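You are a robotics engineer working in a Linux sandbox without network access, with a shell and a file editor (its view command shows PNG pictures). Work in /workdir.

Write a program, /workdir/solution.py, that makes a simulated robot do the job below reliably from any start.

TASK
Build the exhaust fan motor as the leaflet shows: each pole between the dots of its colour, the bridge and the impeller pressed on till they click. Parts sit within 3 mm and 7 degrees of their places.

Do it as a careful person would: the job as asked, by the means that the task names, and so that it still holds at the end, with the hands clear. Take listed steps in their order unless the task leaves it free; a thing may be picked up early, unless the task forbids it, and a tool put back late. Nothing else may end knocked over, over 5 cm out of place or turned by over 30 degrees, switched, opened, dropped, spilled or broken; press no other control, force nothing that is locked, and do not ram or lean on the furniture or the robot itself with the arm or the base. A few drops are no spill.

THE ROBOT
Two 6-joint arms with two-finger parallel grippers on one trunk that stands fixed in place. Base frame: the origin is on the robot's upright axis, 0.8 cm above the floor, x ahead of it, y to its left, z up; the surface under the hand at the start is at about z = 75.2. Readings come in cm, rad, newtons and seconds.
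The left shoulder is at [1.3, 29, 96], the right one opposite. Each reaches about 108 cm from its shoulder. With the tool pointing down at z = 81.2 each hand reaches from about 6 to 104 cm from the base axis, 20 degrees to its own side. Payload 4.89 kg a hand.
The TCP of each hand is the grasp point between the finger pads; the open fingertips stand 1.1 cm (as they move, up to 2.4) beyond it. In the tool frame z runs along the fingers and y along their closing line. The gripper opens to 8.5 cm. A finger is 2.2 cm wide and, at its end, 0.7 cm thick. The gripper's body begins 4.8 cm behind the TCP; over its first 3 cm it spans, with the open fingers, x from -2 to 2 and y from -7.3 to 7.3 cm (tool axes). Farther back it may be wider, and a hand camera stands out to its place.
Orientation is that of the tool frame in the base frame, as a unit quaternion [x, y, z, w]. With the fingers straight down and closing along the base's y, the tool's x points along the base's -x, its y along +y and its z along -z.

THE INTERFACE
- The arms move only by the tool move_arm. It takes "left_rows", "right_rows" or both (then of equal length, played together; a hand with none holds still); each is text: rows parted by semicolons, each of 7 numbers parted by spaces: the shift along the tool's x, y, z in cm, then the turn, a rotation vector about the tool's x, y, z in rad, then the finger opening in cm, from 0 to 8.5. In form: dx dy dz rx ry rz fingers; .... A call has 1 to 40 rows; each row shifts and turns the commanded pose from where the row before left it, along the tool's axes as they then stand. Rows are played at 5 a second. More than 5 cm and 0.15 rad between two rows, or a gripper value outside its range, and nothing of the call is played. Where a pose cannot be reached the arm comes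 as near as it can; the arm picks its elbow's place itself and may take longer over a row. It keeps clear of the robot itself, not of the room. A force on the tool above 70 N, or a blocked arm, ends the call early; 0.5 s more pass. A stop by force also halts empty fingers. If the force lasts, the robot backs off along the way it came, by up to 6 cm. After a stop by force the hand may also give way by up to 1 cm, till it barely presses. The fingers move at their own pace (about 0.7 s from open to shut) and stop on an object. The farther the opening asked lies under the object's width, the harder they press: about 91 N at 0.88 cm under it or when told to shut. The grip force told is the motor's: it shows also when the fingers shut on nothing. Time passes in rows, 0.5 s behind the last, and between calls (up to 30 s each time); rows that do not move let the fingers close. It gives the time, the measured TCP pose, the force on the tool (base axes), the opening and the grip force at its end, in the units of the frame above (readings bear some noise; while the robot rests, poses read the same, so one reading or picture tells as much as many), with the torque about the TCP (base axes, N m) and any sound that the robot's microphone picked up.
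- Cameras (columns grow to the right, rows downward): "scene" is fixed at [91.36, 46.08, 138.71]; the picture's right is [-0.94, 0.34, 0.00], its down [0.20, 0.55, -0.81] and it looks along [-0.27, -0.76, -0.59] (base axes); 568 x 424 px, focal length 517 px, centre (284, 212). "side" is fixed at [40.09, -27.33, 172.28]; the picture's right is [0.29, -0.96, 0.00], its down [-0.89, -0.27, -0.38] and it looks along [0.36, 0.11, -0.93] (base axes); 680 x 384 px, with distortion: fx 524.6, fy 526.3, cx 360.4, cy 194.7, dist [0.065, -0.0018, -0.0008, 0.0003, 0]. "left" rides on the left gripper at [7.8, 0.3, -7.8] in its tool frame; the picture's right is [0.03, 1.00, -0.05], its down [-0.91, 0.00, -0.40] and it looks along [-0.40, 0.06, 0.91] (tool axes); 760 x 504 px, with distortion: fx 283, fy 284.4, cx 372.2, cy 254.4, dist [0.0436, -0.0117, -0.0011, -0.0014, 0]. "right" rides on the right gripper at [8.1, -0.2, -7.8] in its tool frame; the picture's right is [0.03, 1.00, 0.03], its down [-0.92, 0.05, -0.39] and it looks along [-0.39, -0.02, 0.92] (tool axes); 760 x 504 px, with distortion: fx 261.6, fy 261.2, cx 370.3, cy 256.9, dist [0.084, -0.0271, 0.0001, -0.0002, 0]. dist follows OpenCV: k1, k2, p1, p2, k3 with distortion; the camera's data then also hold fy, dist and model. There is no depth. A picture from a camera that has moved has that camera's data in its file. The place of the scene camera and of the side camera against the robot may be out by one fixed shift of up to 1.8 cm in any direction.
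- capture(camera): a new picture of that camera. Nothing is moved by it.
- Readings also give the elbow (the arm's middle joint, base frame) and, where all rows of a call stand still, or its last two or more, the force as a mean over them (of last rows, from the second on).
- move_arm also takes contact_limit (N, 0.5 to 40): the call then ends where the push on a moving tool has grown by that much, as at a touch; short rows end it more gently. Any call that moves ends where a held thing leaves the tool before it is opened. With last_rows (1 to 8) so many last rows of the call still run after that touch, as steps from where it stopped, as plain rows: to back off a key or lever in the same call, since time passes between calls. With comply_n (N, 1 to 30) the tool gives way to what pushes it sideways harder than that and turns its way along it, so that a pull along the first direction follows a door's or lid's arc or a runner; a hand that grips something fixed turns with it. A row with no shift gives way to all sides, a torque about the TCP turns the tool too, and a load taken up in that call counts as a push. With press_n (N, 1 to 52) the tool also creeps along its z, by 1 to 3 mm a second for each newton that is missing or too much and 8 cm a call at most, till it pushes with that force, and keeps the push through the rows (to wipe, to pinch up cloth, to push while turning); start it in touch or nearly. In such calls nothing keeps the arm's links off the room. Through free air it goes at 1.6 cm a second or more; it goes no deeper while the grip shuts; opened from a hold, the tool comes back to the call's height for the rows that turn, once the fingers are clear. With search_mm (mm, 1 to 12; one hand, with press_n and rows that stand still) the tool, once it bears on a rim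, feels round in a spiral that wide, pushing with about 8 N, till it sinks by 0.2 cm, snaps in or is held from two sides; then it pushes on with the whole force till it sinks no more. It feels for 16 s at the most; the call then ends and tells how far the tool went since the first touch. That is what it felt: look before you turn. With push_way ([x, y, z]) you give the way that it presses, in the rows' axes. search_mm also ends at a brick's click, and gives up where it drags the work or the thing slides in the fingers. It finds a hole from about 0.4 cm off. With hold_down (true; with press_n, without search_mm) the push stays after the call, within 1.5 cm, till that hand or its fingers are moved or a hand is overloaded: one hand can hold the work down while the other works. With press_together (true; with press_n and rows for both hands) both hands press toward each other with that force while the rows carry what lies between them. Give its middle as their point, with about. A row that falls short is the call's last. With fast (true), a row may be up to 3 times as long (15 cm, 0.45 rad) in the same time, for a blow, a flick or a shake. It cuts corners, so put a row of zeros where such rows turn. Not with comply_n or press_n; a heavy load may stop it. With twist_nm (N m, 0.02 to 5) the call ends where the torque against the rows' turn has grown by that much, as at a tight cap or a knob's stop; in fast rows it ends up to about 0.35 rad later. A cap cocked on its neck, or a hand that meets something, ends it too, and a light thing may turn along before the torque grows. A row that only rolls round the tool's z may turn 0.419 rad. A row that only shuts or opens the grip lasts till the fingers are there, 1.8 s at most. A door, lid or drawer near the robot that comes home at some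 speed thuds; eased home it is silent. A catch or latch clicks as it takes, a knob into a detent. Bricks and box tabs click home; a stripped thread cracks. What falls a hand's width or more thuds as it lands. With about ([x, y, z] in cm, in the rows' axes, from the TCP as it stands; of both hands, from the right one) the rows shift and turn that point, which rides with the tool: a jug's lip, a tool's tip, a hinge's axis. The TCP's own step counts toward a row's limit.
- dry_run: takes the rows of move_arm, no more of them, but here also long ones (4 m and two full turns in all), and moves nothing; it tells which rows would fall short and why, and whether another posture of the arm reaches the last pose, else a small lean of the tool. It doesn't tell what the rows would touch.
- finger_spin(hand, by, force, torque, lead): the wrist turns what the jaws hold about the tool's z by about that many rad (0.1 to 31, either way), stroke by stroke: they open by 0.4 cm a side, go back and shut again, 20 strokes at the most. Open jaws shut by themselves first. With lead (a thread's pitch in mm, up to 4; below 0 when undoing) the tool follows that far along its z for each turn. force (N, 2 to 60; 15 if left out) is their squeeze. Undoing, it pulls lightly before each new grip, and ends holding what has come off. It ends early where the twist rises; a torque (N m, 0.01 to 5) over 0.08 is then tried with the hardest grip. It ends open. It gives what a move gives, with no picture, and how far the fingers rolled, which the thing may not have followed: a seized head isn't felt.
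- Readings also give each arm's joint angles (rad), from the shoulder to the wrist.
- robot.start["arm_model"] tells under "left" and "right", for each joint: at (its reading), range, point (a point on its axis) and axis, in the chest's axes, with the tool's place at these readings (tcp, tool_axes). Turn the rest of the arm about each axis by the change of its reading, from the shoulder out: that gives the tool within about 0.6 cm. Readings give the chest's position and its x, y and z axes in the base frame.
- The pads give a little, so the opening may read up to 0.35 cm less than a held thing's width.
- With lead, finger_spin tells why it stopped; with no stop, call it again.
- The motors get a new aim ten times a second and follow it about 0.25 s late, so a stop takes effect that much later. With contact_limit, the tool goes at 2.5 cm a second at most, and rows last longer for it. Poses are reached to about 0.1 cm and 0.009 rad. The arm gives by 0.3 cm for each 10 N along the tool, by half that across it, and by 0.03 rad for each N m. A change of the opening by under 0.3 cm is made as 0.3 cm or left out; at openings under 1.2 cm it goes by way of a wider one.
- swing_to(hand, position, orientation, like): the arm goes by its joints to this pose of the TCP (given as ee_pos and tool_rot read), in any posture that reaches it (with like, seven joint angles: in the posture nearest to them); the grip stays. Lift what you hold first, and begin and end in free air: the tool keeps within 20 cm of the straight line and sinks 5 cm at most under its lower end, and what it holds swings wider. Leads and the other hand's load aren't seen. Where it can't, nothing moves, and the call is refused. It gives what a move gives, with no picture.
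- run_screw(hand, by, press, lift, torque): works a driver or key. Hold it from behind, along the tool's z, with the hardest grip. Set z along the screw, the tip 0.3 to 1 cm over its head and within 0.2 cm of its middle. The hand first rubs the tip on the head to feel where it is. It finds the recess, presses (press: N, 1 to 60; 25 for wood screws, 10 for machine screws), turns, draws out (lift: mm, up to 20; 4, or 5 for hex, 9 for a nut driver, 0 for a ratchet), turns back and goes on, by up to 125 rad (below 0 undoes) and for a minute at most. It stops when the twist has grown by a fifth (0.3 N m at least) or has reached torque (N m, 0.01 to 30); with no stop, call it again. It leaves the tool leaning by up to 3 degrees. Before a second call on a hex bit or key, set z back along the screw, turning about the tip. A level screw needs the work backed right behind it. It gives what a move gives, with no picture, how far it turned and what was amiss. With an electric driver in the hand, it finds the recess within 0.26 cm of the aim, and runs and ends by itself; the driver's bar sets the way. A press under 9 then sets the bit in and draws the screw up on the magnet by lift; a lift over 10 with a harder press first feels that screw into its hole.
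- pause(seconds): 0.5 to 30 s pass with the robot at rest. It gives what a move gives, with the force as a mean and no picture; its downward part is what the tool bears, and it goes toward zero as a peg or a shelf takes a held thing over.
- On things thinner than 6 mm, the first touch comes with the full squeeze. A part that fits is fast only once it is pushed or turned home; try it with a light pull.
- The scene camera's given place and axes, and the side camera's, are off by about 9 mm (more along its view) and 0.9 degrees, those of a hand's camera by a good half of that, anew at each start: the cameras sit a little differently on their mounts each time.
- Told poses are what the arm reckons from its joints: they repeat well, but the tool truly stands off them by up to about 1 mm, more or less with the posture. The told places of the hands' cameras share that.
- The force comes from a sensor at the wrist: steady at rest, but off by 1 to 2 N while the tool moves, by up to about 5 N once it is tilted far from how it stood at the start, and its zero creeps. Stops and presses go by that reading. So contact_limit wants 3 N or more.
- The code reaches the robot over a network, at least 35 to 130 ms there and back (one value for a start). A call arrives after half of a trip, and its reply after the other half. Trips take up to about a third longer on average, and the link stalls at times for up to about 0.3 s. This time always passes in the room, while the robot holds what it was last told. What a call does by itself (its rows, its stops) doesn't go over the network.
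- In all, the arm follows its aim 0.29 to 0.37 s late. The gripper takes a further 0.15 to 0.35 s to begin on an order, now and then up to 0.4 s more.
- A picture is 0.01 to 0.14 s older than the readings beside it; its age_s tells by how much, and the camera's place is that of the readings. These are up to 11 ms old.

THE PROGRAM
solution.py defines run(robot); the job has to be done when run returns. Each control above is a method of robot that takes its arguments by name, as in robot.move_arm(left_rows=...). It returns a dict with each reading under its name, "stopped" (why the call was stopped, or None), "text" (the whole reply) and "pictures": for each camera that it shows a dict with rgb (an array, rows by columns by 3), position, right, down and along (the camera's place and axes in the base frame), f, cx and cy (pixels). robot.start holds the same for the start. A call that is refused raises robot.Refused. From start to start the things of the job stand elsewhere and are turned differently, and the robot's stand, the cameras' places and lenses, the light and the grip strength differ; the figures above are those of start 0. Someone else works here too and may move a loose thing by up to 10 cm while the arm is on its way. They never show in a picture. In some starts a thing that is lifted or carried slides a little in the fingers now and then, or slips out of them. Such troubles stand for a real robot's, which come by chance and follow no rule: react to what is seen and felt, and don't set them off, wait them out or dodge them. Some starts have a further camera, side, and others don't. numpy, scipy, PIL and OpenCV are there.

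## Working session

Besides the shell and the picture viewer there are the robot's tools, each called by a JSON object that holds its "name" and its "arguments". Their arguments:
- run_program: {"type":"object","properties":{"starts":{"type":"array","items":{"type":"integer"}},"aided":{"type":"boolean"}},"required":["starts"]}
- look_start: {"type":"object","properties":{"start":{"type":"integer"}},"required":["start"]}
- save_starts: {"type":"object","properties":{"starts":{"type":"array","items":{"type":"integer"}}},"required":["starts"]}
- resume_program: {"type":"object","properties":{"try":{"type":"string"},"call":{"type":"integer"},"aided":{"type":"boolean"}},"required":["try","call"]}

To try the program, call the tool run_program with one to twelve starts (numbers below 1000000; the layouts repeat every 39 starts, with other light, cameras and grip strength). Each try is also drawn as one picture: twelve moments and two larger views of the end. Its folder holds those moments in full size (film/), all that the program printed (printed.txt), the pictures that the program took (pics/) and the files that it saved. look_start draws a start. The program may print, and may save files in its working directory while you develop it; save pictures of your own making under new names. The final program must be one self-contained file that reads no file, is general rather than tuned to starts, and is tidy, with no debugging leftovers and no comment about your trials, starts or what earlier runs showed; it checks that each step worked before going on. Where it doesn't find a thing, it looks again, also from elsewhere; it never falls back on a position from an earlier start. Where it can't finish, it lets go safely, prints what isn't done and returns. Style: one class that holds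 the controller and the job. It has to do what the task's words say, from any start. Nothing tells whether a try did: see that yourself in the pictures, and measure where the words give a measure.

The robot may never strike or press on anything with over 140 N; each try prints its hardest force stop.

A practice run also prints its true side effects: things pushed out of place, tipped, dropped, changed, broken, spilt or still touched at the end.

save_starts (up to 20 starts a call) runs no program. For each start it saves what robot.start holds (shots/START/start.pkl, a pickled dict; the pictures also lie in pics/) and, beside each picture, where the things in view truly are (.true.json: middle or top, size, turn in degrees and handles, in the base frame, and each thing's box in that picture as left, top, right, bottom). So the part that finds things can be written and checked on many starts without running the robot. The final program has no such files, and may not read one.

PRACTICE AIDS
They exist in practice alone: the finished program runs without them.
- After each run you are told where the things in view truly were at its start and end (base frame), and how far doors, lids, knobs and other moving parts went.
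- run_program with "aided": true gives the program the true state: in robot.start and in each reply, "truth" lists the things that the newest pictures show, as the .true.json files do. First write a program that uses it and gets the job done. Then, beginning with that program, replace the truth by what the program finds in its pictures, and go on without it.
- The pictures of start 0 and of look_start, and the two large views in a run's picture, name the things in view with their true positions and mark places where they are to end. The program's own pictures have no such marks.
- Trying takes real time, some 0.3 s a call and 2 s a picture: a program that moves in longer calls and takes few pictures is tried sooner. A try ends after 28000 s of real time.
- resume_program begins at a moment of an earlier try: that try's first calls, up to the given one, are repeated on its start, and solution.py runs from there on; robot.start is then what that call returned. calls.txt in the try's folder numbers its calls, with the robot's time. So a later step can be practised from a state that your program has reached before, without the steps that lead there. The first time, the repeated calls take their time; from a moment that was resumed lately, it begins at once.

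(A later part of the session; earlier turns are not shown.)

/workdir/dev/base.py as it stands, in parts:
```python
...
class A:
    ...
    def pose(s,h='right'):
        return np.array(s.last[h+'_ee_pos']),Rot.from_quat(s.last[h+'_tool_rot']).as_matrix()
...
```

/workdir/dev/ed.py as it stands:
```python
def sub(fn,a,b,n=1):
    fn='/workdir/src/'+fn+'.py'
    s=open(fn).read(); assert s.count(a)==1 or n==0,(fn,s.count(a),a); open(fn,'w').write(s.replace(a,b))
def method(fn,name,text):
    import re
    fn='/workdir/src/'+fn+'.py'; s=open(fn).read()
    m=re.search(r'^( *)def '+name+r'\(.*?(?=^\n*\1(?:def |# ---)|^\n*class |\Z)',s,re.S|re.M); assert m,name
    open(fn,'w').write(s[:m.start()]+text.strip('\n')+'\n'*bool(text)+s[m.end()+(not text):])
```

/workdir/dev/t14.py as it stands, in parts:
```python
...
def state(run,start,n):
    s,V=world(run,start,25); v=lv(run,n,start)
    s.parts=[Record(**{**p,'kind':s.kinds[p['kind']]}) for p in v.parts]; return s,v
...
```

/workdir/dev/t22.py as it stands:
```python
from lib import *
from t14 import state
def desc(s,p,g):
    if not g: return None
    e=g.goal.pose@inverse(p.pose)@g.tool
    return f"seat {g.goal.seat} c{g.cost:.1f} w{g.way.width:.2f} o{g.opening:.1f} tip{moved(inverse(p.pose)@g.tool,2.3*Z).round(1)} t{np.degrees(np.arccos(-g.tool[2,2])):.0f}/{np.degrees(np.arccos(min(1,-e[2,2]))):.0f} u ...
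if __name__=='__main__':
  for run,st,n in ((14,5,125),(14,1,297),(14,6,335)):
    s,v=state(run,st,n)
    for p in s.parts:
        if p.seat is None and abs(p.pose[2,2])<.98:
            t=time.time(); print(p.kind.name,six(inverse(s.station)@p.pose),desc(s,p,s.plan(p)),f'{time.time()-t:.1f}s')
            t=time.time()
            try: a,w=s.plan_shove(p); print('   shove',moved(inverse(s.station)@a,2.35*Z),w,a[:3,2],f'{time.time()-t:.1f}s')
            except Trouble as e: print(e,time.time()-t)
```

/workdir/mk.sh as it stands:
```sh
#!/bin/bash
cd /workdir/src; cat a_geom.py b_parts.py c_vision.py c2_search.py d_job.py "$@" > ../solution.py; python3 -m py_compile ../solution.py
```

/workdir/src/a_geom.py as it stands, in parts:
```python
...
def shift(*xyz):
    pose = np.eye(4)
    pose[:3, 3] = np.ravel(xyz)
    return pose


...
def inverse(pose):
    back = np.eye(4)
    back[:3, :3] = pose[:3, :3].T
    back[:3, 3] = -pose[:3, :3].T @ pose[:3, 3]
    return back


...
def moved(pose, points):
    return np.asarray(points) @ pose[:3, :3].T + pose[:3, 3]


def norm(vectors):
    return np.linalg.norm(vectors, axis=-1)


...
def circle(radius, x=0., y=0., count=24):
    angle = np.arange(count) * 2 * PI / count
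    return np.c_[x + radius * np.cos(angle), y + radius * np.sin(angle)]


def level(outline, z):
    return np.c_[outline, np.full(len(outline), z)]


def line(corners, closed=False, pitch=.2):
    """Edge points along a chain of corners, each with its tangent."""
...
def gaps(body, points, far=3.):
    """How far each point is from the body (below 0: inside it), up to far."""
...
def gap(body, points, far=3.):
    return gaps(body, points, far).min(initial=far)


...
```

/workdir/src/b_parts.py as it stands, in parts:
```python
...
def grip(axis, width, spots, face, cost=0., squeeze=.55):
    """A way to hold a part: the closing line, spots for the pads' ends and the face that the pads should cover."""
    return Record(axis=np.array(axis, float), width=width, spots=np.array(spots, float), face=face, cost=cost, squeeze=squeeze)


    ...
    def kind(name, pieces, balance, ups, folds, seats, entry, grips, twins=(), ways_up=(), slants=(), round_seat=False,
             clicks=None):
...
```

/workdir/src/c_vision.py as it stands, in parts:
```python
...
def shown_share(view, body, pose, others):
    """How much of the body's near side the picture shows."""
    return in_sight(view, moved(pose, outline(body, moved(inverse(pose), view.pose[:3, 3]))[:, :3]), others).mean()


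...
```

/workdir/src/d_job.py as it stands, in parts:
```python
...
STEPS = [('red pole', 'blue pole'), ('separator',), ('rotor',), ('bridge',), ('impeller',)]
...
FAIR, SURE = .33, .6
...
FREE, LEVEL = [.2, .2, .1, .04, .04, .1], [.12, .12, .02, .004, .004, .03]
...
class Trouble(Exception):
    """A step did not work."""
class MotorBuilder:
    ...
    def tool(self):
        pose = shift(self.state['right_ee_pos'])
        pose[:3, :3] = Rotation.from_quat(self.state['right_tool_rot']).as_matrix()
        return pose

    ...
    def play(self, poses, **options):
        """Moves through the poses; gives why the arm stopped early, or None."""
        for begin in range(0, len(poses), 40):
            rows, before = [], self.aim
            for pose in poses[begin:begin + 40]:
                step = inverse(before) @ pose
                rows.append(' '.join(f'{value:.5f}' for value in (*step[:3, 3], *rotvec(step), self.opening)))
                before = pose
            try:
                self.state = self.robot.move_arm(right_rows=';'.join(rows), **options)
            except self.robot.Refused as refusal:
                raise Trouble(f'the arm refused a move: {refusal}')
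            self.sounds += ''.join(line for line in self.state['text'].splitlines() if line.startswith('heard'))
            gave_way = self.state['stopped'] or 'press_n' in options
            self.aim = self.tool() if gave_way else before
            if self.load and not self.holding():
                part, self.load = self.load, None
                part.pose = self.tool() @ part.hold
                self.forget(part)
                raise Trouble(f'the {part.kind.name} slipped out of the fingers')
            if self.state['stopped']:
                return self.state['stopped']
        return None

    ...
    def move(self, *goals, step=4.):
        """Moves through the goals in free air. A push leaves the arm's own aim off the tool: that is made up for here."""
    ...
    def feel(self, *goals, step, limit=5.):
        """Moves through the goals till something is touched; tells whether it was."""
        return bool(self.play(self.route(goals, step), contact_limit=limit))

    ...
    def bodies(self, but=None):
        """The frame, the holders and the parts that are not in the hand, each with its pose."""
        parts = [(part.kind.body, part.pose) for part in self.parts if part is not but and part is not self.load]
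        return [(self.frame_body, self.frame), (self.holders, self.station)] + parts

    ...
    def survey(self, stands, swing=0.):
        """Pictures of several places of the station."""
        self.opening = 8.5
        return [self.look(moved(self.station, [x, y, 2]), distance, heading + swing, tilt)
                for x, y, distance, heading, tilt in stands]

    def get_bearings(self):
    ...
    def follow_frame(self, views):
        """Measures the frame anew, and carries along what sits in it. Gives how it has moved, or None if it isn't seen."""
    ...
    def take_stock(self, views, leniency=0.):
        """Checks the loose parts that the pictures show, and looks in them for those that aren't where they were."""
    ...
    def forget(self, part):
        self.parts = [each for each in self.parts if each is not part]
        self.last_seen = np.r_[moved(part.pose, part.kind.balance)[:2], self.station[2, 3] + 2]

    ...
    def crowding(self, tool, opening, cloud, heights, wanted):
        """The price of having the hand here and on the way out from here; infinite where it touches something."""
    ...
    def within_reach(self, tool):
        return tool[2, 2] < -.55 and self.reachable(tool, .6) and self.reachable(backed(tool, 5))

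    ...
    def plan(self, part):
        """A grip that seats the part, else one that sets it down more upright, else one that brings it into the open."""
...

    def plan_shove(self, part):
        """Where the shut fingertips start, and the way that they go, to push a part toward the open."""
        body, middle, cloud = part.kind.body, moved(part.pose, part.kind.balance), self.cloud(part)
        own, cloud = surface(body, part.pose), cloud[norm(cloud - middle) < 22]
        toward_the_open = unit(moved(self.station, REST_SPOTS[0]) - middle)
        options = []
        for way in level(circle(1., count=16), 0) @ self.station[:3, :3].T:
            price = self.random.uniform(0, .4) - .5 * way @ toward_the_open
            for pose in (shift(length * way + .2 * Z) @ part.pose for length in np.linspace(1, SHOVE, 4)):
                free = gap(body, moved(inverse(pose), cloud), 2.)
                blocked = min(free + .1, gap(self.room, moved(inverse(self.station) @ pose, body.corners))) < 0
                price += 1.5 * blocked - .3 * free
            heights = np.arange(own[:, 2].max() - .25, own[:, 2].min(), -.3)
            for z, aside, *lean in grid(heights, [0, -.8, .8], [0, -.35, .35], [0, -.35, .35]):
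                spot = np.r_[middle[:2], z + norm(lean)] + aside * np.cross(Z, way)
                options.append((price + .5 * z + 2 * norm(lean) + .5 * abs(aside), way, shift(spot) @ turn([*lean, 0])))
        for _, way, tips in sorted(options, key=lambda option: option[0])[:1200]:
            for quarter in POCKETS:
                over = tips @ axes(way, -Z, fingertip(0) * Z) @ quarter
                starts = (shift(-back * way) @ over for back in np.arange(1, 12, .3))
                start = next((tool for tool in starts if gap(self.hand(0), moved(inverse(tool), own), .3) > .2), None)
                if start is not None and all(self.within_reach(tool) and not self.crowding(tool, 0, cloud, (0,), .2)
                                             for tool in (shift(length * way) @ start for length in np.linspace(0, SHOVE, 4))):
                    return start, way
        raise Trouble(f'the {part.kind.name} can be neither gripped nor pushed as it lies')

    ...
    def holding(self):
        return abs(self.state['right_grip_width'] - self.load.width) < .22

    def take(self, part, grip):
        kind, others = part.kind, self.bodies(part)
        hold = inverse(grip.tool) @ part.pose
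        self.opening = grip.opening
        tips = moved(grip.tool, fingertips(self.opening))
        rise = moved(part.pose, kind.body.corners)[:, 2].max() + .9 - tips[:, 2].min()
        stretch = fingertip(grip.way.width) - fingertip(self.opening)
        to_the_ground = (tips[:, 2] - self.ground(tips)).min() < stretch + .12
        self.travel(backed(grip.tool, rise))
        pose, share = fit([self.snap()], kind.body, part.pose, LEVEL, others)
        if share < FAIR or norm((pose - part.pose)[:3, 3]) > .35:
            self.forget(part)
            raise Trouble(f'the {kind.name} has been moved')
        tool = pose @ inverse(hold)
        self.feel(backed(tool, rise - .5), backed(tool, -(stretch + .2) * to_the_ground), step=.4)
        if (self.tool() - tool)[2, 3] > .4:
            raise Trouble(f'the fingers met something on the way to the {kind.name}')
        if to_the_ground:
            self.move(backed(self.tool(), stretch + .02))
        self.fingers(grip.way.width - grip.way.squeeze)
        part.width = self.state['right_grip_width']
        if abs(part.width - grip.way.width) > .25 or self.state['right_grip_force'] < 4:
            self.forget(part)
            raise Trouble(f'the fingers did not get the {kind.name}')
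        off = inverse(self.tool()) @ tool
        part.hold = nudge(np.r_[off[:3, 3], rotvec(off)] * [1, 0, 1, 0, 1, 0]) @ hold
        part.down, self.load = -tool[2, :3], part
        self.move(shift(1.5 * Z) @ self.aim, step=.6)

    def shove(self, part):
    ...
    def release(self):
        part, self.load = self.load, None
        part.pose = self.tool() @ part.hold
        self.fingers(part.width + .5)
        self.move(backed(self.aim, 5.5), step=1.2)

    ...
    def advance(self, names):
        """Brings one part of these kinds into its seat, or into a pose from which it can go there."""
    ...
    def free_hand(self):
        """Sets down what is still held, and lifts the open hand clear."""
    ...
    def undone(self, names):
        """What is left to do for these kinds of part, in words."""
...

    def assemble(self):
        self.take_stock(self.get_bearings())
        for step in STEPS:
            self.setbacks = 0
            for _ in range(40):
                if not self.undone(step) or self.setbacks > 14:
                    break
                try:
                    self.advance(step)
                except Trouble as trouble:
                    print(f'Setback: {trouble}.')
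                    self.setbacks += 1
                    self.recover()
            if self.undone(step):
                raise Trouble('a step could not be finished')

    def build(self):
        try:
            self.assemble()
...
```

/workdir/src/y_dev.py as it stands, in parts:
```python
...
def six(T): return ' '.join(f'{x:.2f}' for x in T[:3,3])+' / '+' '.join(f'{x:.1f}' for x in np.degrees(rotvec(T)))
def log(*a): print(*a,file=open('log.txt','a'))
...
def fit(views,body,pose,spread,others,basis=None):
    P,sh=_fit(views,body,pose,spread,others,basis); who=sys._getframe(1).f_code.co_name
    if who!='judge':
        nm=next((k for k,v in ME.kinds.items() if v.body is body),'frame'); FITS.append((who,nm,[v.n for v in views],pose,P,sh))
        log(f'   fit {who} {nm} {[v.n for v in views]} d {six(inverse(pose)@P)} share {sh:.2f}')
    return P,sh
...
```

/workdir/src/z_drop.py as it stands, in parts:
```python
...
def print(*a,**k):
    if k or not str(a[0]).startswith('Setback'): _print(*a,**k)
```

```bash
cd /workdir && cat src/a_geom.py src/c_vision.py src/c2_search.py
```

```text
"""Builds the exhaust fan motor with the right arm and its hand camera.

Lengths are in cm, angles in rad and poses are 4 x 4 matrices. The parts are
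drawn at their nominal size; the kit's true scale is measured on the frame.
"""
from types import SimpleNamespace as Record

import cv2
import numpy as np
from scipy import ndimage
from scipy.optimize import least_squares
from scipy.spatial import ConvexHull
from scipy.spatial.transform import Rotation

PI = np.pi
X, Y, Z = np.eye(3)


# ------------------------------------------------------------------ poses

def shift(*xyz):
    pose = np.eye(4)
    pose[:3, 3] = np.ravel(xyz)
    return pose


def turn(rotvec):
    pose = np.eye(4)
    pose[:3, :3] = cv2.Rodrigues(np.array(rotvec, float))[0]
    return pose


def nudge(six):
    return shift(six[:3]) @ turn(six[3:6])


def inverse(pose):
    back = np.eye(4)
    back[:3, :3] = pose[:3, :3].T
    back[:3, 3] = -pose[:3, :3].T @ pose[:3, 3]
    return back


def rotvec(pose):
    return Rotation.from_matrix(pose[:3, :3]).as_rotvec()


def moved(pose, points):
    return np.asarray(points) @ pose[:3, :3].T + pose[:3, 3]


def norm(vectors):
    return np.linalg.norm(vectors, axis=-1)


def unit(vectors):
    return vectors / np.maximum(norm(vectors), 1e-9)[..., None]


def axes(y, z, origin=(0, 0, 0)):
    """The pose with this z axis and a y axis as near to y as may be."""
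    z = unit(np.array(z, float))
    x = unit(np.cross(y, z))
    pose = shift(origin)
    pose[:3, :3] = np.c_[x, np.cross(z, x), z]
    return pose


def stack(rotations, places):
    """Many poses at once, from their rotation matrices and their origins."""
    poses = np.tile(np.eye(4), (len(places), 1, 1))
    poses[:, :3, :3], poses[:, :3, 3] = rotations, places
    return poses


def grid(*ranges):
    return np.stack(np.meshgrid(*ranges, indexing='ij'), -1).reshape(-1, len(ranges))


DOWN = axes(Y, -Z)


# ----------------------------------------------------------------- shapes

def rectangle(x0, x1, y0, y1):
    return np.array([[x0, y0], [x1, y0], [x1, y1], [x0, y1]], float)


def circle(radius, x=0., y=0., count=24):
    angle = np.arange(count) * 2 * PI / count
    return np.c_[x + radius * np.cos(angle), y + radius * np.sin(angle)]


def level(outline, z):
    return np.c_[outline, np.full(len(outline), z)]


def line(corners, closed=False, pitch=.2):
    """Edge points along a chain of corners, each with its tangent."""
    corners = np.array(corners, float)
    ends = np.roll(corners, -1, 0) if closed else corners[1:]
    rows = []
    for a, b in zip(corners, ends):
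        count = max(1, round(norm(b - a) / pitch))
        rows += [np.r_[a + (b - a) * (i + .5) / count, unit(b - a)] for i in range(count)]
    return [('edges', np.array(rows))]


def ring(radius, z, x=0., y=0., pitch=.2):
    count = max(12, round(2 * PI * radius / pitch))
    return line(level(circle(radius / np.cos(PI / count), x, y, count), z), True, 9.)


def solid(corners, colour=None, pitch=.45):
    """A convex body: its corners, and points with normals all over its skin."""
    hull = ConvexHull(corners)
    triangles = corners[hull.simplices]
    area = norm(np.cross(triangles[:, 1] - triangles[:, 0], triangles[:, 2] - triangles[:, 0])) / 2
    count = int(area.sum() / pitch ** 2) + 1
    face = np.searchsorted(np.cumsum(area), (np.arange(count) + .5) / count * area.sum())
    a, b = (np.arange(count)[:, None] * [.7549, .5698] % 1).T
    share = np.c_[1 - a ** .5, a ** .5 * (1 - b), a ** .5 * b]
    skin = np.c_[np.einsum('nk,nkd->nd', share, triangles[face]), hull.equations[face, :3]]
    return [('solid', corners), ('skin', skin)] + ([(colour, skin)] if colour else [])


def prism(outline, z0, z1, colour=None, pitch=.45):
    return solid(np.r_[level(outline, z0), level(outline, z1)], colour, pitch)


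def wire(outline, z0, z1, pitch=.2):
    pieces = line(level(outline, z0), True, pitch) + line(level(outline, z1), True, pitch)
    for x, y in outline:
        pieces += line([[x, y, z0], [x, y, z1]], False, pitch)
    return pieces


def block(outline, z0, z1, colour=None, pitch=.2):
    return prism(outline, z0, z1, colour) + wire(outline, z0, z1, pitch)


def rod(radius, z0, z1, x=0., y=0., colour=None):
    """An upright cylinder; its two flanks are edges that depend on the view."""
    heights = np.arange(z0 + .1, z1, .2)
    flanks = np.array([[x, y, z, 0, 0, radius] for z in heights])
    return prism(circle(radius, x, y, 16), z0, z1, colour) + [('flanks', flanks)]


def put(pose, pieces):
    return [(kind, moved(pose, rows) if kind == 'solid' else np.c_[moved(pose, rows[:, :3]), rows[:, 3:] @ pose[:3, :3].T])
            for kind, rows in pieces]


def shape(pieces, scale=1.):
    def gather(wanted, width):
        rows = np.vstack([np.zeros((0, width))] + [rows for kind, rows in pieces if kind == wanted])
        rows[:, :6 if wanted == 'flanks' else 3] *= scale
        return rows

    solids = []
    for corners in (rows * scale for kind, rows in pieces if kind == 'solid'):
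        middle = (corners.min(0) + corners.max(0)) / 2
        planes = np.unique(ConvexHull(corners).equations.round(5) + 0., axis=0)
        solids.append(Record(planes=planes, corners=corners, middle=middle, radius=norm(corners - middle).max()))
    colours = {kind for kind, _ in pieces} - {'edges', 'flanks', 'solid', 'skin'}
    return Record(edges=gather('edges', 6), flanks=gather('flanks', 6), solids=solids, corners=gather('solid', 3),
                  skin=gather('skin', 6)[:, :3], paint={colour: gather(colour, 6) for colour in sorted(colours)})


def surface(body, pose):
    return moved(pose, np.r_[body.skin, body.edges[:, :3]])


def hidden(body, points, eye, slack=.02):
    """Which points the body hides from the eye; all in the body's own axes."""
    result = np.zeros(len(points), bool)
    rays = unit(points - eye)
    for piece in body.solids:
        reach = piece.middle - eye
        near = np.flatnonzero(reach @ reach - (rays @ reach) ** 2 < (piece.radius - 2 * min(slack, 0)) ** 2)
        if len(near):
            normals = piece.planes[:, :3]
            rate = (eye - points[near]) @ normals.T + 1e-12
            cut = -(points[near] @ normals.T + piece.planes[:, 3] + slack) / rate
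            enter = np.where(rate < 0, cut, 0).max(1)
            leave = np.where(rate > 0, cut, 1).min(1)
            result[near[enter < leave]] = True
    return result


def gaps(body, points, far=3.):
    """How far each point is from the body (below 0: inside it), up to far."""
    result, squares = np.full(len(points), far), np.einsum('nk,nk->n', points, points)
    for piece in body.solids:
        near = np.flatnonzero(squares - points @ (2 * piece.middle) < (piece.radius + far) ** 2 - piece.middle @ piece.middle)
        if len(near):
            result[near] = np.minimum(result[near], (piece.planes[:, :3] @ points[near].T + piece.planes[:, 3:]).max(0))
    return result


def gap(body, points, far=3.):
    return gaps(body, points, far).min(initial=far)


def outline(body, eye):
    """The body's edge points, with tangents, that an eye in its own axes sees."""
    middle, axis, radius = body.flanks[:, :3], unit(body.flanks[:, 3:]), norm(body.flanks[:, 3:])[:, None]
    across = np.cross(axis, eye - middle)
    lean = np.minimum(radius / np.maximum(norm(across), 1e-6)[:, None], 1.)
    toward, across = unit(np.cross(across, axis)) * lean, unit(across) * np.sqrt(1 - lean ** 2)
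    edges = np.vstack([body.edges] + [np.c_[middle + radius * (toward + side * across), axis] for side in (1, -1)])
    return edges[~hidden(body, edges[:, :3], eye)]


# ----------------------------------------------------------------- vision

def make_view(picture):
    told = shift(picture['position'])
    left, _, right = np.linalg.svd(np.c_[picture['right'], picture['down'], picture['along']])
    told[:3, :3] = left @ right
    return Record(image=np.asarray(picture['rgb'], np.float32), told=told, pose=told, screens=[], maps={},
                  focal=np.array([picture['f'], picture.get('fy', picture['f'])]),
                  centre=np.array([picture['cx'], picture['cy']]), lens=np.array(picture.get('dist', np.zeros(5)), float))


def project(view, points, pose=None):
    """Pixels of points; those out of the lens's range land far outside the picture."""
    pose = view.pose if pose is None else pose
    local = (points - pose[:3, 3]) @ pose[:3, :3]
    depth = np.maximum(local[..., 2], 1e-3)
    x, y = local[..., 0] / depth, local[..., 1] / depth
    k1, k2, p1, p2, k3 = view.lens
    r = x * x + y * y
    gain = np.where(r < 2.4, 1 + r * (k1 + r * (k2 + r * k3)), 9.)
    bent = np.stack([x * gain + 2 * p1 * x * y + p2 * (r + 2 * x * x), y * gain + p1 * (r + 2 * y * y) + 2 * p2 * x * y], -1)
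    return np.clip(bent * view.focal + view.centre, -9999, 9999)


def cast(view, pixels, z):
    """Where the rays through these pixels meet the level z."""
    flat = (np.reshape(pixels, (-1, 1, 2)) - view.centre) / view.focal
    flat = cv2.undistortPoints(flat, np.eye(3), view.lens).reshape(-1, 2)
    rays = level(flat, 1.) @ view.pose[:3, :3].T
    return view.pose[:3, 3] + rays * ((z - view.pose[2, 3]) / np.minimum(rays[:, 2:], -1e-3))


def inside(view, pixels, border=4):
    height, width = view.image.shape[:2]
    return ((pixels > border) & (pixels < [width - border - 1, height - border - 1])).all(-1)


def sample(image, pixels):
    flat = pixels.reshape(-1, 2).astype(np.float32)
    padded = np.pad(flat, ((0, 1024 - len(flat) % 1024), (0, 0))).reshape(-1, 1024, 2)
    values = cv2.remap(image, padded, None, cv2.INTER_LINEAR)
    return values.reshape(-1, *image.shape[2:])[:len(flat)].reshape(*pixels.shape[:-1], *image.shape[2:])


def in_sight(view, points, others=()):
    """Which points lie in the picture, behind neither the hand nor one of the other bodies."""
    seen = inside(view, project(view, points))
    for body, pose in list(others) + [(body, view.told @ pose) for body, pose in view.screens]:
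        back = inverse(pose)
        seen[seen] = ~hidden(body, moved(back, points[seen]), moved(back, view.pose[:3, 3]), -.05)
    return seen


def seen_edges(view, body, pose, others=()):
    """Visible edge points in the body's axes, with their pixels and their normals in the picture."""
    edges = outline(body, moved(inverse(pose), view.pose[:3, 3]))
    points = moved(pose, edges[:, :3])
    end_on = np.abs((unit(points - view.pose[:3, 3]) * (edges[:, 3:] @ pose[:3, :3].T)).sum(1)) > .97
    edges = edges[in_sight(view, points, others) & ~end_on]
    pixels = project(view, moved(pose, edges[:, :3]))
    along = unit(project(view, moved(pose, edges[:, :3] + .01 * edges[:, 3:])) - pixels)
    return edges[:, :3], pixels, along[:, ::-1] * [1, -1]


def shown_share(view, body, pose, others):
    """How much of the body's near side the picture shows."""
    return in_sight(view, moved(pose, outline(body, moved(inverse(pose), view.pose[:3, 3]))[:, :3]), others).mean()


def match_edges(view, body, pose, reach, others=()):
    """Pairs each visible edge point with the likeliest step of colour within reach (pixels) of it.

    A point is worth more, the fewer edges run the way that its own does.
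    """
    points, pixels, normals = seen_edges(view, body, pose, others)
    worth = (normals @ np.linalg.inv(normals.T @ normals + (.04 * len(points) + 1) * np.eye(2)) * normals).sum(1)
    worth *= len(points) / max(worth.sum(), 1e-9)
    steps = np.arange(-reach - 1.5, reach + 1.6, .5)
    spots = pixels[:, None] + steps[:, None] * normals[:, None]
    along = (normals[:, ::-1] * [1, -1])[:, None]
    profile = np.mean([sample(view.image, spots + side * along) for side in (-1.5, -.5, .5, 1.5)], 0)
    slope = norm(profile[:, 3:] + profile[:, 2:-1] - profile[:, 1:-2] - profile[:, :-3]) / 2
    slope /= np.sqrt(profile.mean((1, 2)) / 100 + .2)[:, None]
    before, here, after = slope[:, :-2], slope[:, 1:-1], slope[:, 2:]
    offset = steps[2:-3] + .25 + .25 * (after - before) / np.maximum(2 * here - before - after, 1e-6)
    peak = (here >= before) & (here > after) & (here > 3.5)
    merit = np.where(peak, np.sqrt(here) * np.exp(-np.minimum(np.abs(offset) / reach, 3) ** 2), 0)
    rows, best = np.arange(len(points)), merit.argmax(1)
    found = merit[rows, best] > 0
    offset, strength = offset[rows, best][found], here[rows, best][found]
    return Record(points=points[found], normals=normals[found], pixels=pixels[found] + offset[:, None] * normals[found],
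                  weight=np.minimum(strength / 14, 1.), worth=worth[found], total=len(points))


def misfit(view, match, pose, camera=None):
    return ((project(view, moved(pose, match.points), camera) - match.pixels) * match.normals).sum(1)


def solve(errors, start, weight, spread, soft):
    """Robust least squares of errors(x), with x held near 0 to within spread."""
    x = start.copy()
    first = errors(x)
    slopes = np.array([errors(x + step) - first for step in 1e-4 * np.eye(len(x))]).T / 1e-4
    for _ in range(4):
        left = first + slopes @ (x - start)
        weighted = slopes.T * weight / (1 + (left / soft) ** 2) ** 2
        x -= np.linalg.solve(weighted @ slopes + np.diag(spread ** -2.), weighted @ left + x / spread ** 2)
    return x


def fit(views, body, pose, spread, others, basis=None):
    """Refines a pose on the body's edges. spread says how far it may be out along and about the basis's axes.

    Gives the pose and the share of the visible edge points that then lie on an edge of the pictures.
    """
    pivot = np.eye(4) if basis is None else basis.copy()
    if basis is None:
        pivot[:3, 3] = moved(pose, body.corners.mean(0))
    rest = inverse(pivot) @ pose
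    x, share = np.zeros(6), 0.
    for reach in (4, 3, 2, 1.5):
        matches = [match_edges(view, body, pivot @ nudge(x) @ rest, reach, others) for view in views]
        weight = np.concatenate([match.weight for match in matches])
        if len(weight) < 12:
            return pose, 0.

        def errors(six):
            return np.concatenate([misfit(view, match, pivot @ nudge(six) @ rest) for view, match in zip(views, matches)])

        x = solve(errors, x, weight * 25 * len(views) / len(weight), np.array(spread, float), .7 * reach)
        worth = np.sqrt(weight) * np.concatenate([match.worth for match in matches])
        share = worth[np.abs(errors(x)) < .7].sum() / sum(match.total for match in matches)
    return pivot @ nudge(x) @ rest, share


def dot_blobs(view):
    """The middles of the compact red and blue patches of a picture, each with 0 for red or 1 for blue."""
    red, green, blue = np.log(cv2.GaussianBlur(view.image, (0, 0), .8) + 12).transpose(2, 0, 1)
    found = []
    for colour, mask in enumerate(((red - green > .42) & (green - blue < .45 * (red - green)),
                                   (blue - green > .25) & (blue - red > .4))):
        _, _, boxes, middles = cv2.connectedComponentsWithStats(mask.astype(np.uint8))
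        found += [[*middle, colour] for (_, _, width, height, area), middle in zip(boxes[1:], middles[1:])
                  if 8 < area < 900 and area > .55 * width * height and max(width, height) < 2.2 * min(width, height)]
    return np.reshape(found, (-1, 3))


def find_dots(view, z):
    """The frame's ring of dots, taken to lie at the level z: its pose, its seeming scale and the dots' pixels."""
    blobs = dot_blobs(view)
    if len(blobs) < 5:
        return None
    places = cast(view, blobs[:, :2], z) @ [1, 1j, 0]
    model = DOTS @ [1, 1j, 0]
    best = None
    for first, second, other in grid(range(len(blobs)), range(len(blobs)), [3, 4, 5]):
        factor = (places[second] - places[first]) / (model[other] - model[0])
        if not .8 < abs(factor) < 1.2:
            continue
        middle = places[first] - factor * model[0]
        factor /= 1j ** round(np.angle(factor) / (PI / 2))
        distances = np.abs((middle + factor * model)[:, None] - places)
        near = np.flatnonzero(distances.min(1) < .45)
        merit = (1 - distances.min(1)[near]).sum()
        if len(near) >= 6 and (best is None or merit > best.merit):
            mates = blobs[distances.argmin(1)[near]]
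            best = Record(merit=merit, scale=abs(factor), which=near, pixels=mates[:, :2], colours=mates[:, 2],
                          pose=shift(middle.real, middle.imag, z - RIM * abs(factor)) @ turn(Z * np.angle(factor)))
    return best


# ------------------------------------------------------ searching for a part

# A paint's ranges of log(red / green) and log(green / blue), taken against the board's wood, and how soft their ends are.
PAINTS = {'red': (.3, 9, -9, .35, .25), 'blue': (-9, .2, -9, -.5, .15), 'copper': (.12, 9, .12, 9, .15),
          'green': (-9, -.5, -.28, .6, .2), 'brass': (-.15, .3, .25, 9, .15), 'slate': (-.58, -.24, -.68, -.2, .1),
          'cream': (-.26, -.045, -.2, .12, .04), 'steel': (-.34, -.02, -.56, -.1, .06)}
SEEN_FROM = Rotation.from_euler('yz', np.c_[np.arccos(np.linspace(-.995, .995, 200)), 2.39996 * np.arange(200)]).apply(Z)
EDGE_COUNT, PAINT_COUNT = 56, 24


def tint(view):
    logs = np.log(cv2.GaussianBlur(view.image, (0, 0), .8) + 6)
    return logs[..., :2] - logs[..., 1:]


def prepare(view, wood, others):
    """Maps of a picture: its paints, its edges' directions (sharp and blurred) and the depth of what is known in it."""
    if not view.maps:
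        a, b = (tint(view) - np.float32(wood)).transpose(2, 0, 1)
        view.maps['paint'] = np.array([np.clip(np.minimum(np.minimum(a - a0, a1 - a), np.minimum(b - b0, b1 - b)) / soft + .5, 0, 1)
                                       for a0, a1, b0, b1, soft in PAINTS.values()], np.float16)
        layers = np.dstack([np.log(cv2.GaussianBlur(view.image.mean(2), (0, 0), .8) + 15), 1.5 * a, .7 * b])
        slope = cv2.Sobel(layers, -1, 1, 0, scale=1 / 8) + 1j * cv2.Sobel(layers, -1, 0, 1, scale=1 / 8)
        doubled = (slope ** 2).sum(2) / ((np.abs(slope) ** 2).sum(2) + .04 ** 2)
        for blur in (1., 3.):
            both = cv2.GaussianBlur(np.dstack([doubled.real, doubled.imag]), (0, 0), blur)
            view.maps[blur] = (both / np.sqrt(norm(both) + .1)[..., None]).astype(np.float16)
    depth = np.full(view.image.shape[:2], 999, np.float32)
    placed = list(others) + [(body, view.told @ pose) for body, pose in view.screens]
    solids = [moved(pose, piece.corners) for body, pose in placed for piece in body.solids]
    for corners in sorted(solids, key=lambda corners: -(corners @ view.pose[:3, 2]).max()):
        pixels = project(view, corners)
        if inside(view, pixels).any():
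            far = ((corners - view.pose[:3, 3]) @ view.pose[:3, 2]).max()
            cv2.fillConvexPoly(depth, cv2.convexHull(pixels.astype(np.int32)), float(far))
    depth[[0, -1]] = depth[:, [0, -1]] = 0
    view.maps['depth'] = depth


def aspects(body, middle):
    """For each side that the body may be seen from, some of its edge points, their tangents and some painted points."""
    def some(rows, count):
        return rows[((np.arange(count) + .5) * len(rows) / count).astype(int)]

    points, tangents, paints = [], [], []
    for eye in middle + 22 * SEEN_FROM:
        edges = outline(body, eye)
        edges = some(edges[np.abs(edges[:, 3:] @ unit(eye - middle)) < .93], EDGE_COUNT)
        patches = []
        for colour, skin in body.paint.items():
            shown = skin[((unit(eye - skin[:, :3]) * skin[:, 3:]).sum(1) > .2) & ~hidden(body, skin[:, :3], eye), :3]
            if len(shown):
                patches.append(level(some(shown, PAINT_COUNT), list(PAINTS).index(colour)))
        patches = some(np.vstack(patches), PAINT_COUNT)
        points.append(np.r_[edges[:, :3], patches[:, :3]] - middle)
        tangents.append(edges[:, 3:])
        paints.append(patches[:, 3])
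    return Record(points=np.float32(points), tangents=np.float32(tangents), paints=np.intp(paints))


def rate(views, kind, poses, blur):
    """How well the pictures show the part's edges and its paints at each of many poses of its balance point."""
    sums, counts = np.zeros((2, 2, len(poses)))
    for view in views:
        height, width = view.image.shape[:2]
        shown = np.flatnonzero(inside(view, project(view, poses[:, :3, 3])))
        for batch in np.array_split(shown, len(shown) // 600 + 1):
            local = np.float32(inverse(view.pose) @ poses[batch])
            back, middle = local[:, :3, :3].transpose(0, 2, 1), local[:, None, :3, 3]
            side = ((middle @ local[:, :3, :3])[:, 0] @ SEEN_FROM.T).argmin(1)
            x, y, z = (kind.aspects.points[side] @ back + middle).transpose(2, 0, 1)
            x, y = x / np.maximum(z, 1), y / np.maximum(z, 1)
            r = np.minimum(x * x + y * y, 3)
            gain = 1 + r * (float(view.lens[0]) + r * float(view.lens[1]))
            column = np.clip(x * gain * float(view.focal[0]) + float(view.centre[0] + .5), 0, width - 1).astype(int)
            row = np.clip(y * gain * float(view.focal[1]) + float(view.centre[1] + .5), 0, height - 1).astype(int)
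            pixel = row * width + column
            weight = (z < view.maps['depth'].take(pixel)) * np.minimum(22 / norm(middle), 1) ** 2
            tx, ty, tz = (kind.aspects.tangents[side] @ back).transpose(2, 0, 1)
            tx, ty = tx - x[:, :EDGE_COUNT] * tz, ty - y[:, :EDGE_COUNT] * tz
            doubled = view.maps[blur].reshape(-1, 2).take(pixel[:, :EDGE_COUNT], 0)
            edges = (doubled[..., 0] * (ty * ty - tx * tx) - doubled[..., 1] * (2 * tx * ty)) / (tx * tx + ty * ty + 1e-6)
            paints = view.maps['paint'].take(kind.aspects.paints[side] * (height * width) + pixel[:, EDGE_COUNT:])
            for k, (values, weights) in enumerate(((edges, weight[:, :EDGE_COUNT]), (paints, weight[:, EDGE_COUNT:]))):
                sums[k, batch] += (values * weights).mean(1)
                counts[k, batch] += weights.mean(1)
    return sums / (counts + .5)


def leaders(poses, merits, count, apart):
    """The numbers of the best poses that differ from each other."""
    order = np.argsort(-merits)[:40 * count]
    marks = (poses[order, :3] * [1.2, 1.2, 1.2, 1]).reshape(-1, 12)
    chosen = []
    while len(order) and len(chosen) < count:
        chosen.append(order[0])
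        other = norm(marks - marks[0]) > apart
        order, marks = order[other], marks[other]
    return chosen


def climb(views, kind, poses, loose, count=60):
    """Betters the likeliest of many poses of the balance point; only loose ones may tilt and rise."""
    def merit(tried, blur):
        return np.dot([1, .45], rate(views, kind, tried, blur))

    random = np.random.default_rng(0)
    poses = poses[leaders(poses, merit(poses, 3.), count, 1.1)]
    freedom = np.array([1, 1, loose, loose, loose, 1.]) * np.repeat([1, 1.3 / kind.radius], 3)
    for size, blur in [(.3, 3.)] * (1 + 3 * loose) + [(.16, 3.), (.12, 1.), (.07, 1.)] * (1 + loose):
        steps = random.normal(size=(len(poses), 24, 6)) * size * freedom
        steps[:, 0] = 0
        steps, tried = steps.reshape(-1, 6), np.repeat(poses, 24, 0)
        tried = stack(Rotation.from_rotvec(steps[:, 3:]).as_matrix() @ tried[:, :3, :3], tried[:, :3, 3] + steps[:, :3])
        merits = merit(tried, blur).reshape(-1, 24)
        poses = tried[24 * np.arange(len(poses)) + merits.argmax(1)]
    return poses[leaders(poses, merits.max(1), count, 1.1)]
```

```bash
cd /workdir && cat runs/*/log.txt | grep -o "heard: [a-z ,;]*" | sort | uniq -c; grep -l "pop" runs/*/log.txt; echo; for f in runs/01[2-9]*/log.txt; do grep -B1 "^  held" $f | grep -o "F \[[^]]*\]" | tr -d 'F[],' | awk -v f=$f '{ if ($3<-3.2 || $1*$1+$2*$2>16) print f, $0}'; done; cat src/y_dev.py src/z_dev.py src/z_run.py
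```

```text
      1 heard: pop
     32 heard: snap
     24 heard: thud
runs/019_start13/log.txt

runs/014_start6/log.txt  2.2 -5.0 2.1
runs/014_start6/log.txt  2.3 -4.3 2.4
runs/018_start6/log.txt  2.0 -5.2 1.3
runs/019_start13/log.txt  0.4 -0.9 -11.0

import pickle, time, sys
np.set_printoptions(precision=3, suppress=True, linewidth=200)
def six(T): return ' '.join(f'{x:.2f}' for x in T[:3,3])+' / '+' '.join(f'{x:.1f}' for x in np.degrees(rotvec(T)))
def log(*a): print(*a,file=open('log.txt','a'))
_fit=fit; FITS=[]
def fit(views,body,pose,spread,others,basis=None):
    P,sh=_fit(views,body,pose,spread,others,basis); who=sys._getframe(1).f_code.co_name
    if who!='judge':
        nm=next((k for k,v in ME.kinds.items() if v.body is body),'frame'); FITS.append((who,nm,[v.n for v in views],pose,P,sh))
        log(f'   fit {who} {nm} {[v.n for v in views]} d {six(inverse(pose)@P)} share {sh:.2f}')
    return P,sh
class Dev(MotorBuilder):
    n=1
    def play(s,poses,**o):
        s.n+=(len(poses)+39)//40
        try: return super().play(poses,**o)
        finally:
            st=s.state; o.pop('push_way',0)
            extra=[l for l in st['text'].split('\n') if not l.startswith(('left','right_','right joints','chest','clock','truth'))]
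            off=norm((s.tool()-s.aim)[:3,3])
            if o or extra or off>.3: log(f'  #{s.n} t{st["clock"]}',o,'at',st['right_ee_pos'],f'off {off:.2f} F',st['right_ft_force'],'g',st['right_grip_width'],st['right_grip_force'],str(extra).replace('the force on the tool changed by as much as was asked; the commanded pose now lies on the row\'s line, as far along as the tool got','CONTACT')[:300])
    def snap(s):
        v=super().snap(); s.n+=1; v.n=s.n
        d={k:x for k,x in vars(v).items() if k not in('image','maps')}; d['image']=v.image.astype(np.uint8)
        d['parts']=[{**vars(p),'kind':p.kind.name,'load':p is s.load} for p in s.parts]; d['truth']=TRUTH[-1]; d['state']={k:x for k,x in s.state.items() if k.startswith('right')}
        d['me']={k:getattr(s,k,None) for k in('mount','frame','scale','slot_colours','wood','opening','aim','last_seen','brackets')}
        pickle.dump(d,open(f'v{s.n:04d}.pkl','wb')); return v
    def plan_shove(s,p):
        t=time.time(); a,w=super().plan_shove(p); log(f"!! shove {p.kind.name} #{s.n} from {six(inverse(s.station)@p.pose)} tip {moved(inverse(s.station)@a,2.35*Z)} way {w} tilt {np.degrees(np.arccos(min(1,-a[2,2]))):.0f} {time.time()-t:.0f}s"); return a,w
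    def find(s,k,v,o):
        t=time.time(); r=super().find(k,v,o); log(f'   find {k.name} in {len(v)}: {six(inverse(s.station)@r.pose)} merit {r.merit:.2f} {time.time()-t:.0f}s'); return r
    def take(s,p,g):
        e=g.goal.pose@inverse(p.pose)@g.tool
        log(f"== take {p.kind.name} #{s.n} from {six(inverse(s.station)@p.pose)} seat {g.goal.seat} c{g.cost:.1f} w{g.way.width:.2f} o{g.opening:.1f} tip{moved(inverse(p.pose)@g.tool,2.3*Z).round(1)} t{np.degrees(np.arccos(-g.tool[2,2])):.0f}/{np.degrees(np.arccos(-e[2,2])):.0f} r{s.posture(g.tool)[1]:.1f}/{s.posture(e)[1]:.1f}")
        super().take(p,g); log('  held',s.state['right_grip_width'],s.state['right_grip_force'])
    def height_over(s,pose):
        if getattr(s,'hn',0)!=s.n: s.hn=s.n; log('   err',six(inverse(pose.pose)@s.tool()@s.load.hold))
        return super().height_over(pose)
    def check_seated(s,p,q):
        try: super().check_seated(p,q)
        finally:
            g=min((s.frame@x for x in p.kind.seats),key=lambda g:norm((g-p.pose)[:2,3])); log('  seated',p.seat,six(inverse(g)@p.pose))
    def recover(s):
        log('!! SETBACK',s.n,sys.exc_info()[1]); super().recover()
TRUTH=[None]
class Spy:
    def __init__(s,r): s.r=r
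    def __getattr__(s,k): return getattr(s.r,k)
    def capture(s,**k):
        r=s.r.capture(**k); TRUTH.append(r.get('truth')); return r
def run(robot):
    global ME
    ME=Dev(Spy(robot))
    try: ME.build()
    finally: pickle.dump(FITS,open('fits.pkl','wb'))


def run(robot):
    MotorBuilder(robot).build()
```

```bash
cd /workdir && cp -r src src_bak10 && cd dev && cat > e40.py <<'EOF'
from ed import *
sub('d_job',"""            self.sounds += ''.join(line for line in self.state['text'].splitlines() if line.startswith('heard'))
""","""            heard = ''.join(each for each in self.state['text'].splitlines() if each.startswith('heard'))
            self.sounds += heard
""")
sub('d_job',"""            self.aim = self.tool() if gave_way else before
            if self.load and not self.holding():""","""            self.aim = self.tool() if gave_way else before
            if 'pop' in heard:
                self.clicked_on.clear()
                raise Trouble('a pressed-on part came off')
            if self.load and not self.holding():""")
sub('d_job',"""    def plan_shove(self, part):""",'''    def way_out(self, part, grip):
        """The pull to the side, if one is needed, after which the gripped part rises without catching on something."""
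        body, cloud = part.kind.body, self.cloud(part)
        cloud = cloud[norm((cloud - part.pose[:3, 3])[:, :2]) < 16]
        apart = cloud[gaps(body, moved(inverse(part.pose), cloud), .3) > .15]

        def catches(pull):
            places = np.r_[np.linspace(0 * Z, pull, 10), pull + np.outer(np.arange(0, 9, .2), Z)]
            return sum((gaps(body, moved(inverse(shift(place) @ part.pose), apart), .1) < .06).sum() for place in places)

        if catches(0 * Z) < 3:
            return 0 * Z
        pulls = [level(circle(length, count=12), .5) for length in (.7, 1.5, 2.5, 4)]
        pulls = [pull for pull in np.vstack(pulls) if self.within_reach(shift(pull) @ grip.tool)
                 and self.crowding(shift(pull) @ grip.tool, grip.way.width, cloud, (0, 1.5), .2) < np.inf
                 and gap(self.room, moved(inverse(self.station) @ shift(pull) @ part.pose, body.corners)) > 0]
        return min([0 * Z] + pulls, key=lambda pull: catches(pull) + norm(pull))

    def plan_shove(self, part):''')
sub('d_job',"""        hold = inverse(grip.tool) @ part.pose
        self.opening = grip.opening""","""        hold, pull = inverse(grip.tool) @ part.pose, self.way_out(part, grip)
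        self.opening = grip.opening""")
sub('d_job',"""        self.move(shift(1.5 * Z) @ self.aim, step=.6)
""","""        start, free = self.aim, shift(pull) @ self.aim
        if self.feel(free, shift((4 if pull.any() else 1.5) * Z) @ free, step=.5, limit=9.):
            self.feel(start, step=.3, limit=20.)
            self.release()
            raise Trouble(f'the {kind.name} is caught on something')
""")
method('d_job','recover','''    def review(self):
        """Looks whether the frame has kept its place, and whether the parts that show in it still sit there."""
        view, = self.survey([(0, 0, 24, 0, .2)])
        self.follow_frame([view])
        for part in [part for part in self.parts if part.seat is not None]:
            body, others = part.kind.body, self.bodies(part)
            if shown_share(view, body, part.pose, others) > .6 and fit([view], body, part.pose, FREE, others)[1] < FAIR:
                print(f'The {part.kind.name} is no longer seen in its seat.')
                self.clicked_on.discard(part.kind.name)
                self.forget(part)

    def recover(self):
        """Frees the hand and looks over the work."""
        for _ in range(3):
            try:
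                self.free_hand()
                return self.review()
            except Trouble as trouble:
                print(f'While freeing the hand: {trouble}.')
        raise Trouble('the hand could not be freed')
''')
method('d_job','assemble','''    def assemble(self):
        """Always works on the first step that isn't done, as long as that step hasn't been tried too often."""
        self.take_stock(self.get_bearings())
        tries, setbacks = Counter(), Counter()
        while step := next(filter(self.undone, STEPS), None):
            tries[step] += 1
            self.setbacks = setbacks[step]
            if tries[step] > 40 or self.setbacks > 14:
                raise Trouble('a step could not be finished')
            try:
                self.advance(step)
                if not self.undone(step):
                    self.review()
            except Trouble as trouble:
                print(f'Setback: {trouble}.')
                setbacks[step] += 1
                self.recover()
''')
sub('a_geom',"from types import","from collections import Counter\nfrom types import")
EOF
python3 e40.py; python3 --version; cat t26.py; cat t14.py | head -40
```

```text
Python 3.13.15
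from t22 import *
def chain(s,p):
    for i in range(3):
        t=time.time(); g=s.plan(p); print('  ',p.kind.name,six(inverse(s.station)@p.pose),desc(s,p,g),f'{time.time()-t:.1f}s')
        if i==0:
            try: a,w=s.plan_shove(p); print('   shove',moved(inverse(s.station)@a,2.35*Z),w,a[:3,2])
            except Trouble as e: print(e,time.time()-t)
        if not g or g.goal.seat is not None or g.goal.above: break
        p.pose=g.goal.pose
if __name__=='__main__':
  for a in sys.argv[1:]:
    s,v=state(*map(int,a.split(':'))); print(a)
    for p in s.parts:
        if p.seat is None and p.pose[2,2]<.98 and (p.kind.name!='separator' or p.pose[2,2]>-.98): chain(s,p)
from lib import *
def state(run,start,n):
    s,V=world(run,start,25); v=lv(run,n,start)
    s.parts=[Record(**{**p,'kind':s.kinds[p['kind']]}) for p in v.parts]; return s,v
if __name__=='__main__':
    s,v=state(9,31,161); p=[p for p in s.parts if p.kind.name=='rotor'][0]
    print(six(inverse(s.station)@p.pose),(inverse(s.station)@p.pose)[:3,2])
    cloud=s.cloud(p); own=moved(p.pose,np.r_[p.kind.body.skin,p.kind.body.edges[:,:3]]); H=s.holds(p); print(len(H)); c=[0]*4; ok=[]
    for h in H:
        if not s.within_reach(h.tool): c[0]+=1
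        elif gap(s.hand(h.way.width+.3),moved(inverse(h.tool),own),.2)<.08: c[1]+=1
        elif s.crowding(h.tool,h.way.width+.6,cloud,(0,1.5),.6)==np.inf: c[2]+=1
        else: c[3]+=1; ok.append(h)
    print(c)
    for h in H[:4]: e,r=s.posture(h.tool); print(moved(inverse(s.station),e),r,norm(e-s.shoulder))
```

```bash
cd /workdir && ./mk.sh y_dev.py z_dev.py && cd dev && cat > t27.py <<'EOF'
from t14 import *
import re
for run,start in [(19,13),(19,9),(19,11)]:
    L=open(f'/workdir/runs/{run:03d}_start{start}/log.txt').read()
    for m in re.finditer(r'== take ([a-z ]+) #\d+ from (\S+) (\S+) (\S+) (.*)\n.*fit take [a-z ]+ \[(\d+)\]',L):
        s,v=state(run,start,int(m[6])); at=moved(s.station,[float(m[k]) for k in (2,3,4)])
        p=min((p for p in s.parts if p.kind.name==m[1]),key=lambda p:norm(p.pose[:3,3]-at))
        g=s.plan(p)
        if not g: continue
        t=time.time(); w=s.way_out(p,g); print(run,start,m[6],m[1],six(inverse(s.station)@p.pose),'PULL '+str(w) if w.any() else '',f'{time.time()-t:.1f}s')
EOF
timeout 550 python3 t27.py
```

```text
19 13 31 blue pole [-5.288 15.193 -0.036  0.006 -0.006 -1.558]  0.0s
19 13 53 blue pole [-5.985 14.903 -0.006  0.005 -0.005 -1.485]  0.0s
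19 13 69 red pole [ 1.403 14.274 -0.001 -0.005  0.006  3.003]  0.0s
19 13 92 blue pole [ 0.548 21.106 -0.053  0.004 -0.014 -2.996]  0.0s
19 13 122 red pole [ 2.433 20.448 -0.024 -0.004  0.007  2.578]  0.0s
19 13 138 red pole [-5.936 24.365 -0.045  0.006  0.002 -2.951]  0.0s
19 13 154 separator [13.018 25.057 -0.036 -0.007  0.001  0.196]  0.0s
19 13 176 separator [13.102 20.689 -0.048 -0.001 -0.007 -0.117]  0.0s
19 13 199 separator [12.69  15.583 -0.067 -0.003  0.004 -0.013]  0.0s
19 13 215 separator [12.191 13.783 -0.072 -0.001 -0.    -0.047]  0.0s
19 13 231 separator [16.303 25.365  1.204 -2.251 -0.273 -1.833]  0.0s
19 13 247 separator [ 2.846  9.882  0.53  -1.273  1.263 -1.326] PULL [0.35  0.606 0.5  ] 0.4s
19 13 263 separator [-19.022   4.102  -0.964   0.001  -0.002  -2.643]  0.0s
19 13 279 rotor [-13.772  -7.008  -0.935  -0.006  -0.001   0.059]  0.0s
19 13 301 rotor [-14.521  -7.15   -0.926  -0.003  -0.004  -0.012]  0.0s
19 13 317 bridge [14.15  -2.067  0.795 -0.004  0.001  3.141]  0.0s
19 13 337 bridge [14.056 -2.104  0.791  0.005 -0.    -3.124]  0.0s
19 13 362 impeller [  6.989 -18.495   0.028  -0.      0.002   0.629]  0.0s
19 13 385 impeller [  3.476 -10.458   2.193   0.405  -0.536   3.05 ] PULL [ 1.299 -0.75   0.5  ] 1.0s
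19 13 413 impeller [-20.963   2.899  -0.91   -0.001   0.      0.02 ]  0.0s
19 9 31 blue pole [-7.208 19.871 -0.112 -0.009 -0.006 -1.042]  0.0s
19 9 50 red pole [-4.687 14.057 -0.051 -0.001 -0.01  -1.914]  0.0s
19 9 83 blue pole [-7.314 19.906 -0.064 -0.007 -0.001 -1.06 ]  0.0s
19 9 105 blue pole [-6.95  20.223 -0.064  0.001 -0.002 -1.079]  0.0s
19 9 121 blue pole [ 1.271 21.639 -0.073 -0.004  0.003  1.046]  0.0s
19 9 137 red pole [ 3.38  11.668 -0.076 -0.003  0.001  1.069]  0.0s
19 9 153 red pole [-19.778  25.064   0.611  -1.406   0.841  -0.85 ]  0.0s
19 9 170 separator [11.264  9.986 -0.068 -0.003  0.003 -0.017]  0.0s
19 9 193 separator [11.753 24.235 -0.102 -0.003  0.001 -0.12 ]  0.0s
19 9 215 separator [12.324 15.189 -0.043 -0.007  0.005 -0.003]  0.0s
19 9 231 separator [10.674 16.999 -0.074 -0.003  0.002  0.27 ]  0.0s
19 9 251 separator [10.582 16.958  2.241  1.935  0.285  0.378]  0.0s
19 9 267 separator [ 4.905 27.243 -0.382 -1.301  1.191 -1.642]  0.0s
19 9 282 separator [-18.755   6.507  -0.705  -0.082  -2.165   2.175]  0.0s
19 9 298 separator [-19.105   4.063  -1.007   0.003  -0.012  -2.202]  0.0s
19 9 314 separator [ 9.229 13.436  0.226  0.015 -2.201  2.2  ]  0.0s
19 9 330 separator [-18.962   4.096  -0.985   0.001  -0.01    2.022]  0.0s
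19 9 346 rotor [-13.006 -11.804  -0.895   0.003  -0.      0.017]  0.0s
19 9 368 rotor [-11.905 -11.899  -0.857  -0.002  -0.002   0.02 ]  0.0s
19 9 384 bridge [13.8   -1.975  0.779 -0.002  0.003 -0.001]  0.0s
19 9 407 bridge [ 9.498 -7.345  2.838 -0.177  0.379 -2.336]  0.0s
19 9 433 impeller [  6.844 -17.957   0.031   0.002   0.002   0.629]  0.0s
19 9 456 impeller [ 5.436 -9.245  3.036  0.015  0.723 -0.839]  0.0s
19 11 31 red pole [ 1.188 16.292  0.025  0.006 -0.008 -1.871]  0.0s
19 11 53 blue pole [ 5.12  22.13   0.018 -0.008  0.002  2.334]  0.0s
19 11 83 red pole [ 5.987 14.259  0.053  0.005 -0.006 -1.829]  0.0s
19 11 99 blue pole [ 4.437 20.69   0.017 -0.008 -0.002  2.317]  0.0s
19 11 115 blue pole [-5.867 12.146  0.021 -0.002 -0.006 -0.085]  0.0s
19 11 131 red pole [-4.941 22.248 -0.01  -0.004 -0.005 -2.281]  0.0s
19 11 147 separator [11.953 21.742 -0.009 -0.003 -0.005 -0.027]  0.0s
19 11 169 separator [12.97  10.     0.03  -0.006 -0.006 -0.204]  0.0s
19 11 192 separator [20.925 21.309 -0.913 -0.015  0.009  3.095]  0.0s
19 11 208 separator [12.943 17.683  0.02  -0.003 -0.005 -0.035]  0.0s
19 11 224 separator [12.451 15.287  0.001 -0.007 -0.004  0.007]  0.0s
19 11 240 separator [ 7.149  8.58   1.171 -0.2   -1.565 -0.194]  0.0s
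19 11 255 separator [-18.778   6.496   0.223   1.157  -1.25    1.168]  0.0s
19 11 272 rotor [-11.182 -14.828  -0.921  -0.007  -0.013  -0.117]  0.0s
19 11 295 rotor [-1.292 -1.335  2.053 -0.725 -0.306 -2.248]  0.0s
19 11 311 bridge [13.883 -2.069  0.782 -0.018  0.004  3.139]  0.0s
19 11 333 bridge [13.823 -2.12   0.814  0.01  -0.005 -3.139]  0.0s
19 11 357 impeller [  6.787 -18.179   0.091   0.001   0.003   0.628]  0.0s
19 11 380 impeller [ 10.139 -19.703   3.14   -1.131   2.929  -0.012]  0.0s
19 11 395 impeller [-21.043   3.937   2.238   0.101   3.138  -0.008]  0.0s
19 11 416 impeller [-23.631   1.182  -0.89   -0.002  -0.001   0.273]  0.0s
```

```bash
cd /workdir && cd dev && python3 - <<'EOF'
from ed import *
sub('d_job',"cloud), .3) > .15]\n\n        def catches","cloud), .3) > .22]\n\n        def catches")
sub('d_job',"apart), .1) < .06)","apart), .2) < .14)")
sub('d_job',"(.7, 1.5, 2.5, 4)","(1, 2, 3, 4.5)")
EOF
cd ..; cat src/z_last.py src/z_last1.py; ./mk.sh y_dev.py z_last1.py z_dev.py
```

```text
STEPS=STEPS[3:]
STEPS[:]=STEPS[-1:]
_miss=MotorBuilder.missing
MotorBuilder.missing=lambda s:[k for k in _miss(s) if k.name=='impeller' or getattr(s,'n',0)<26]
```

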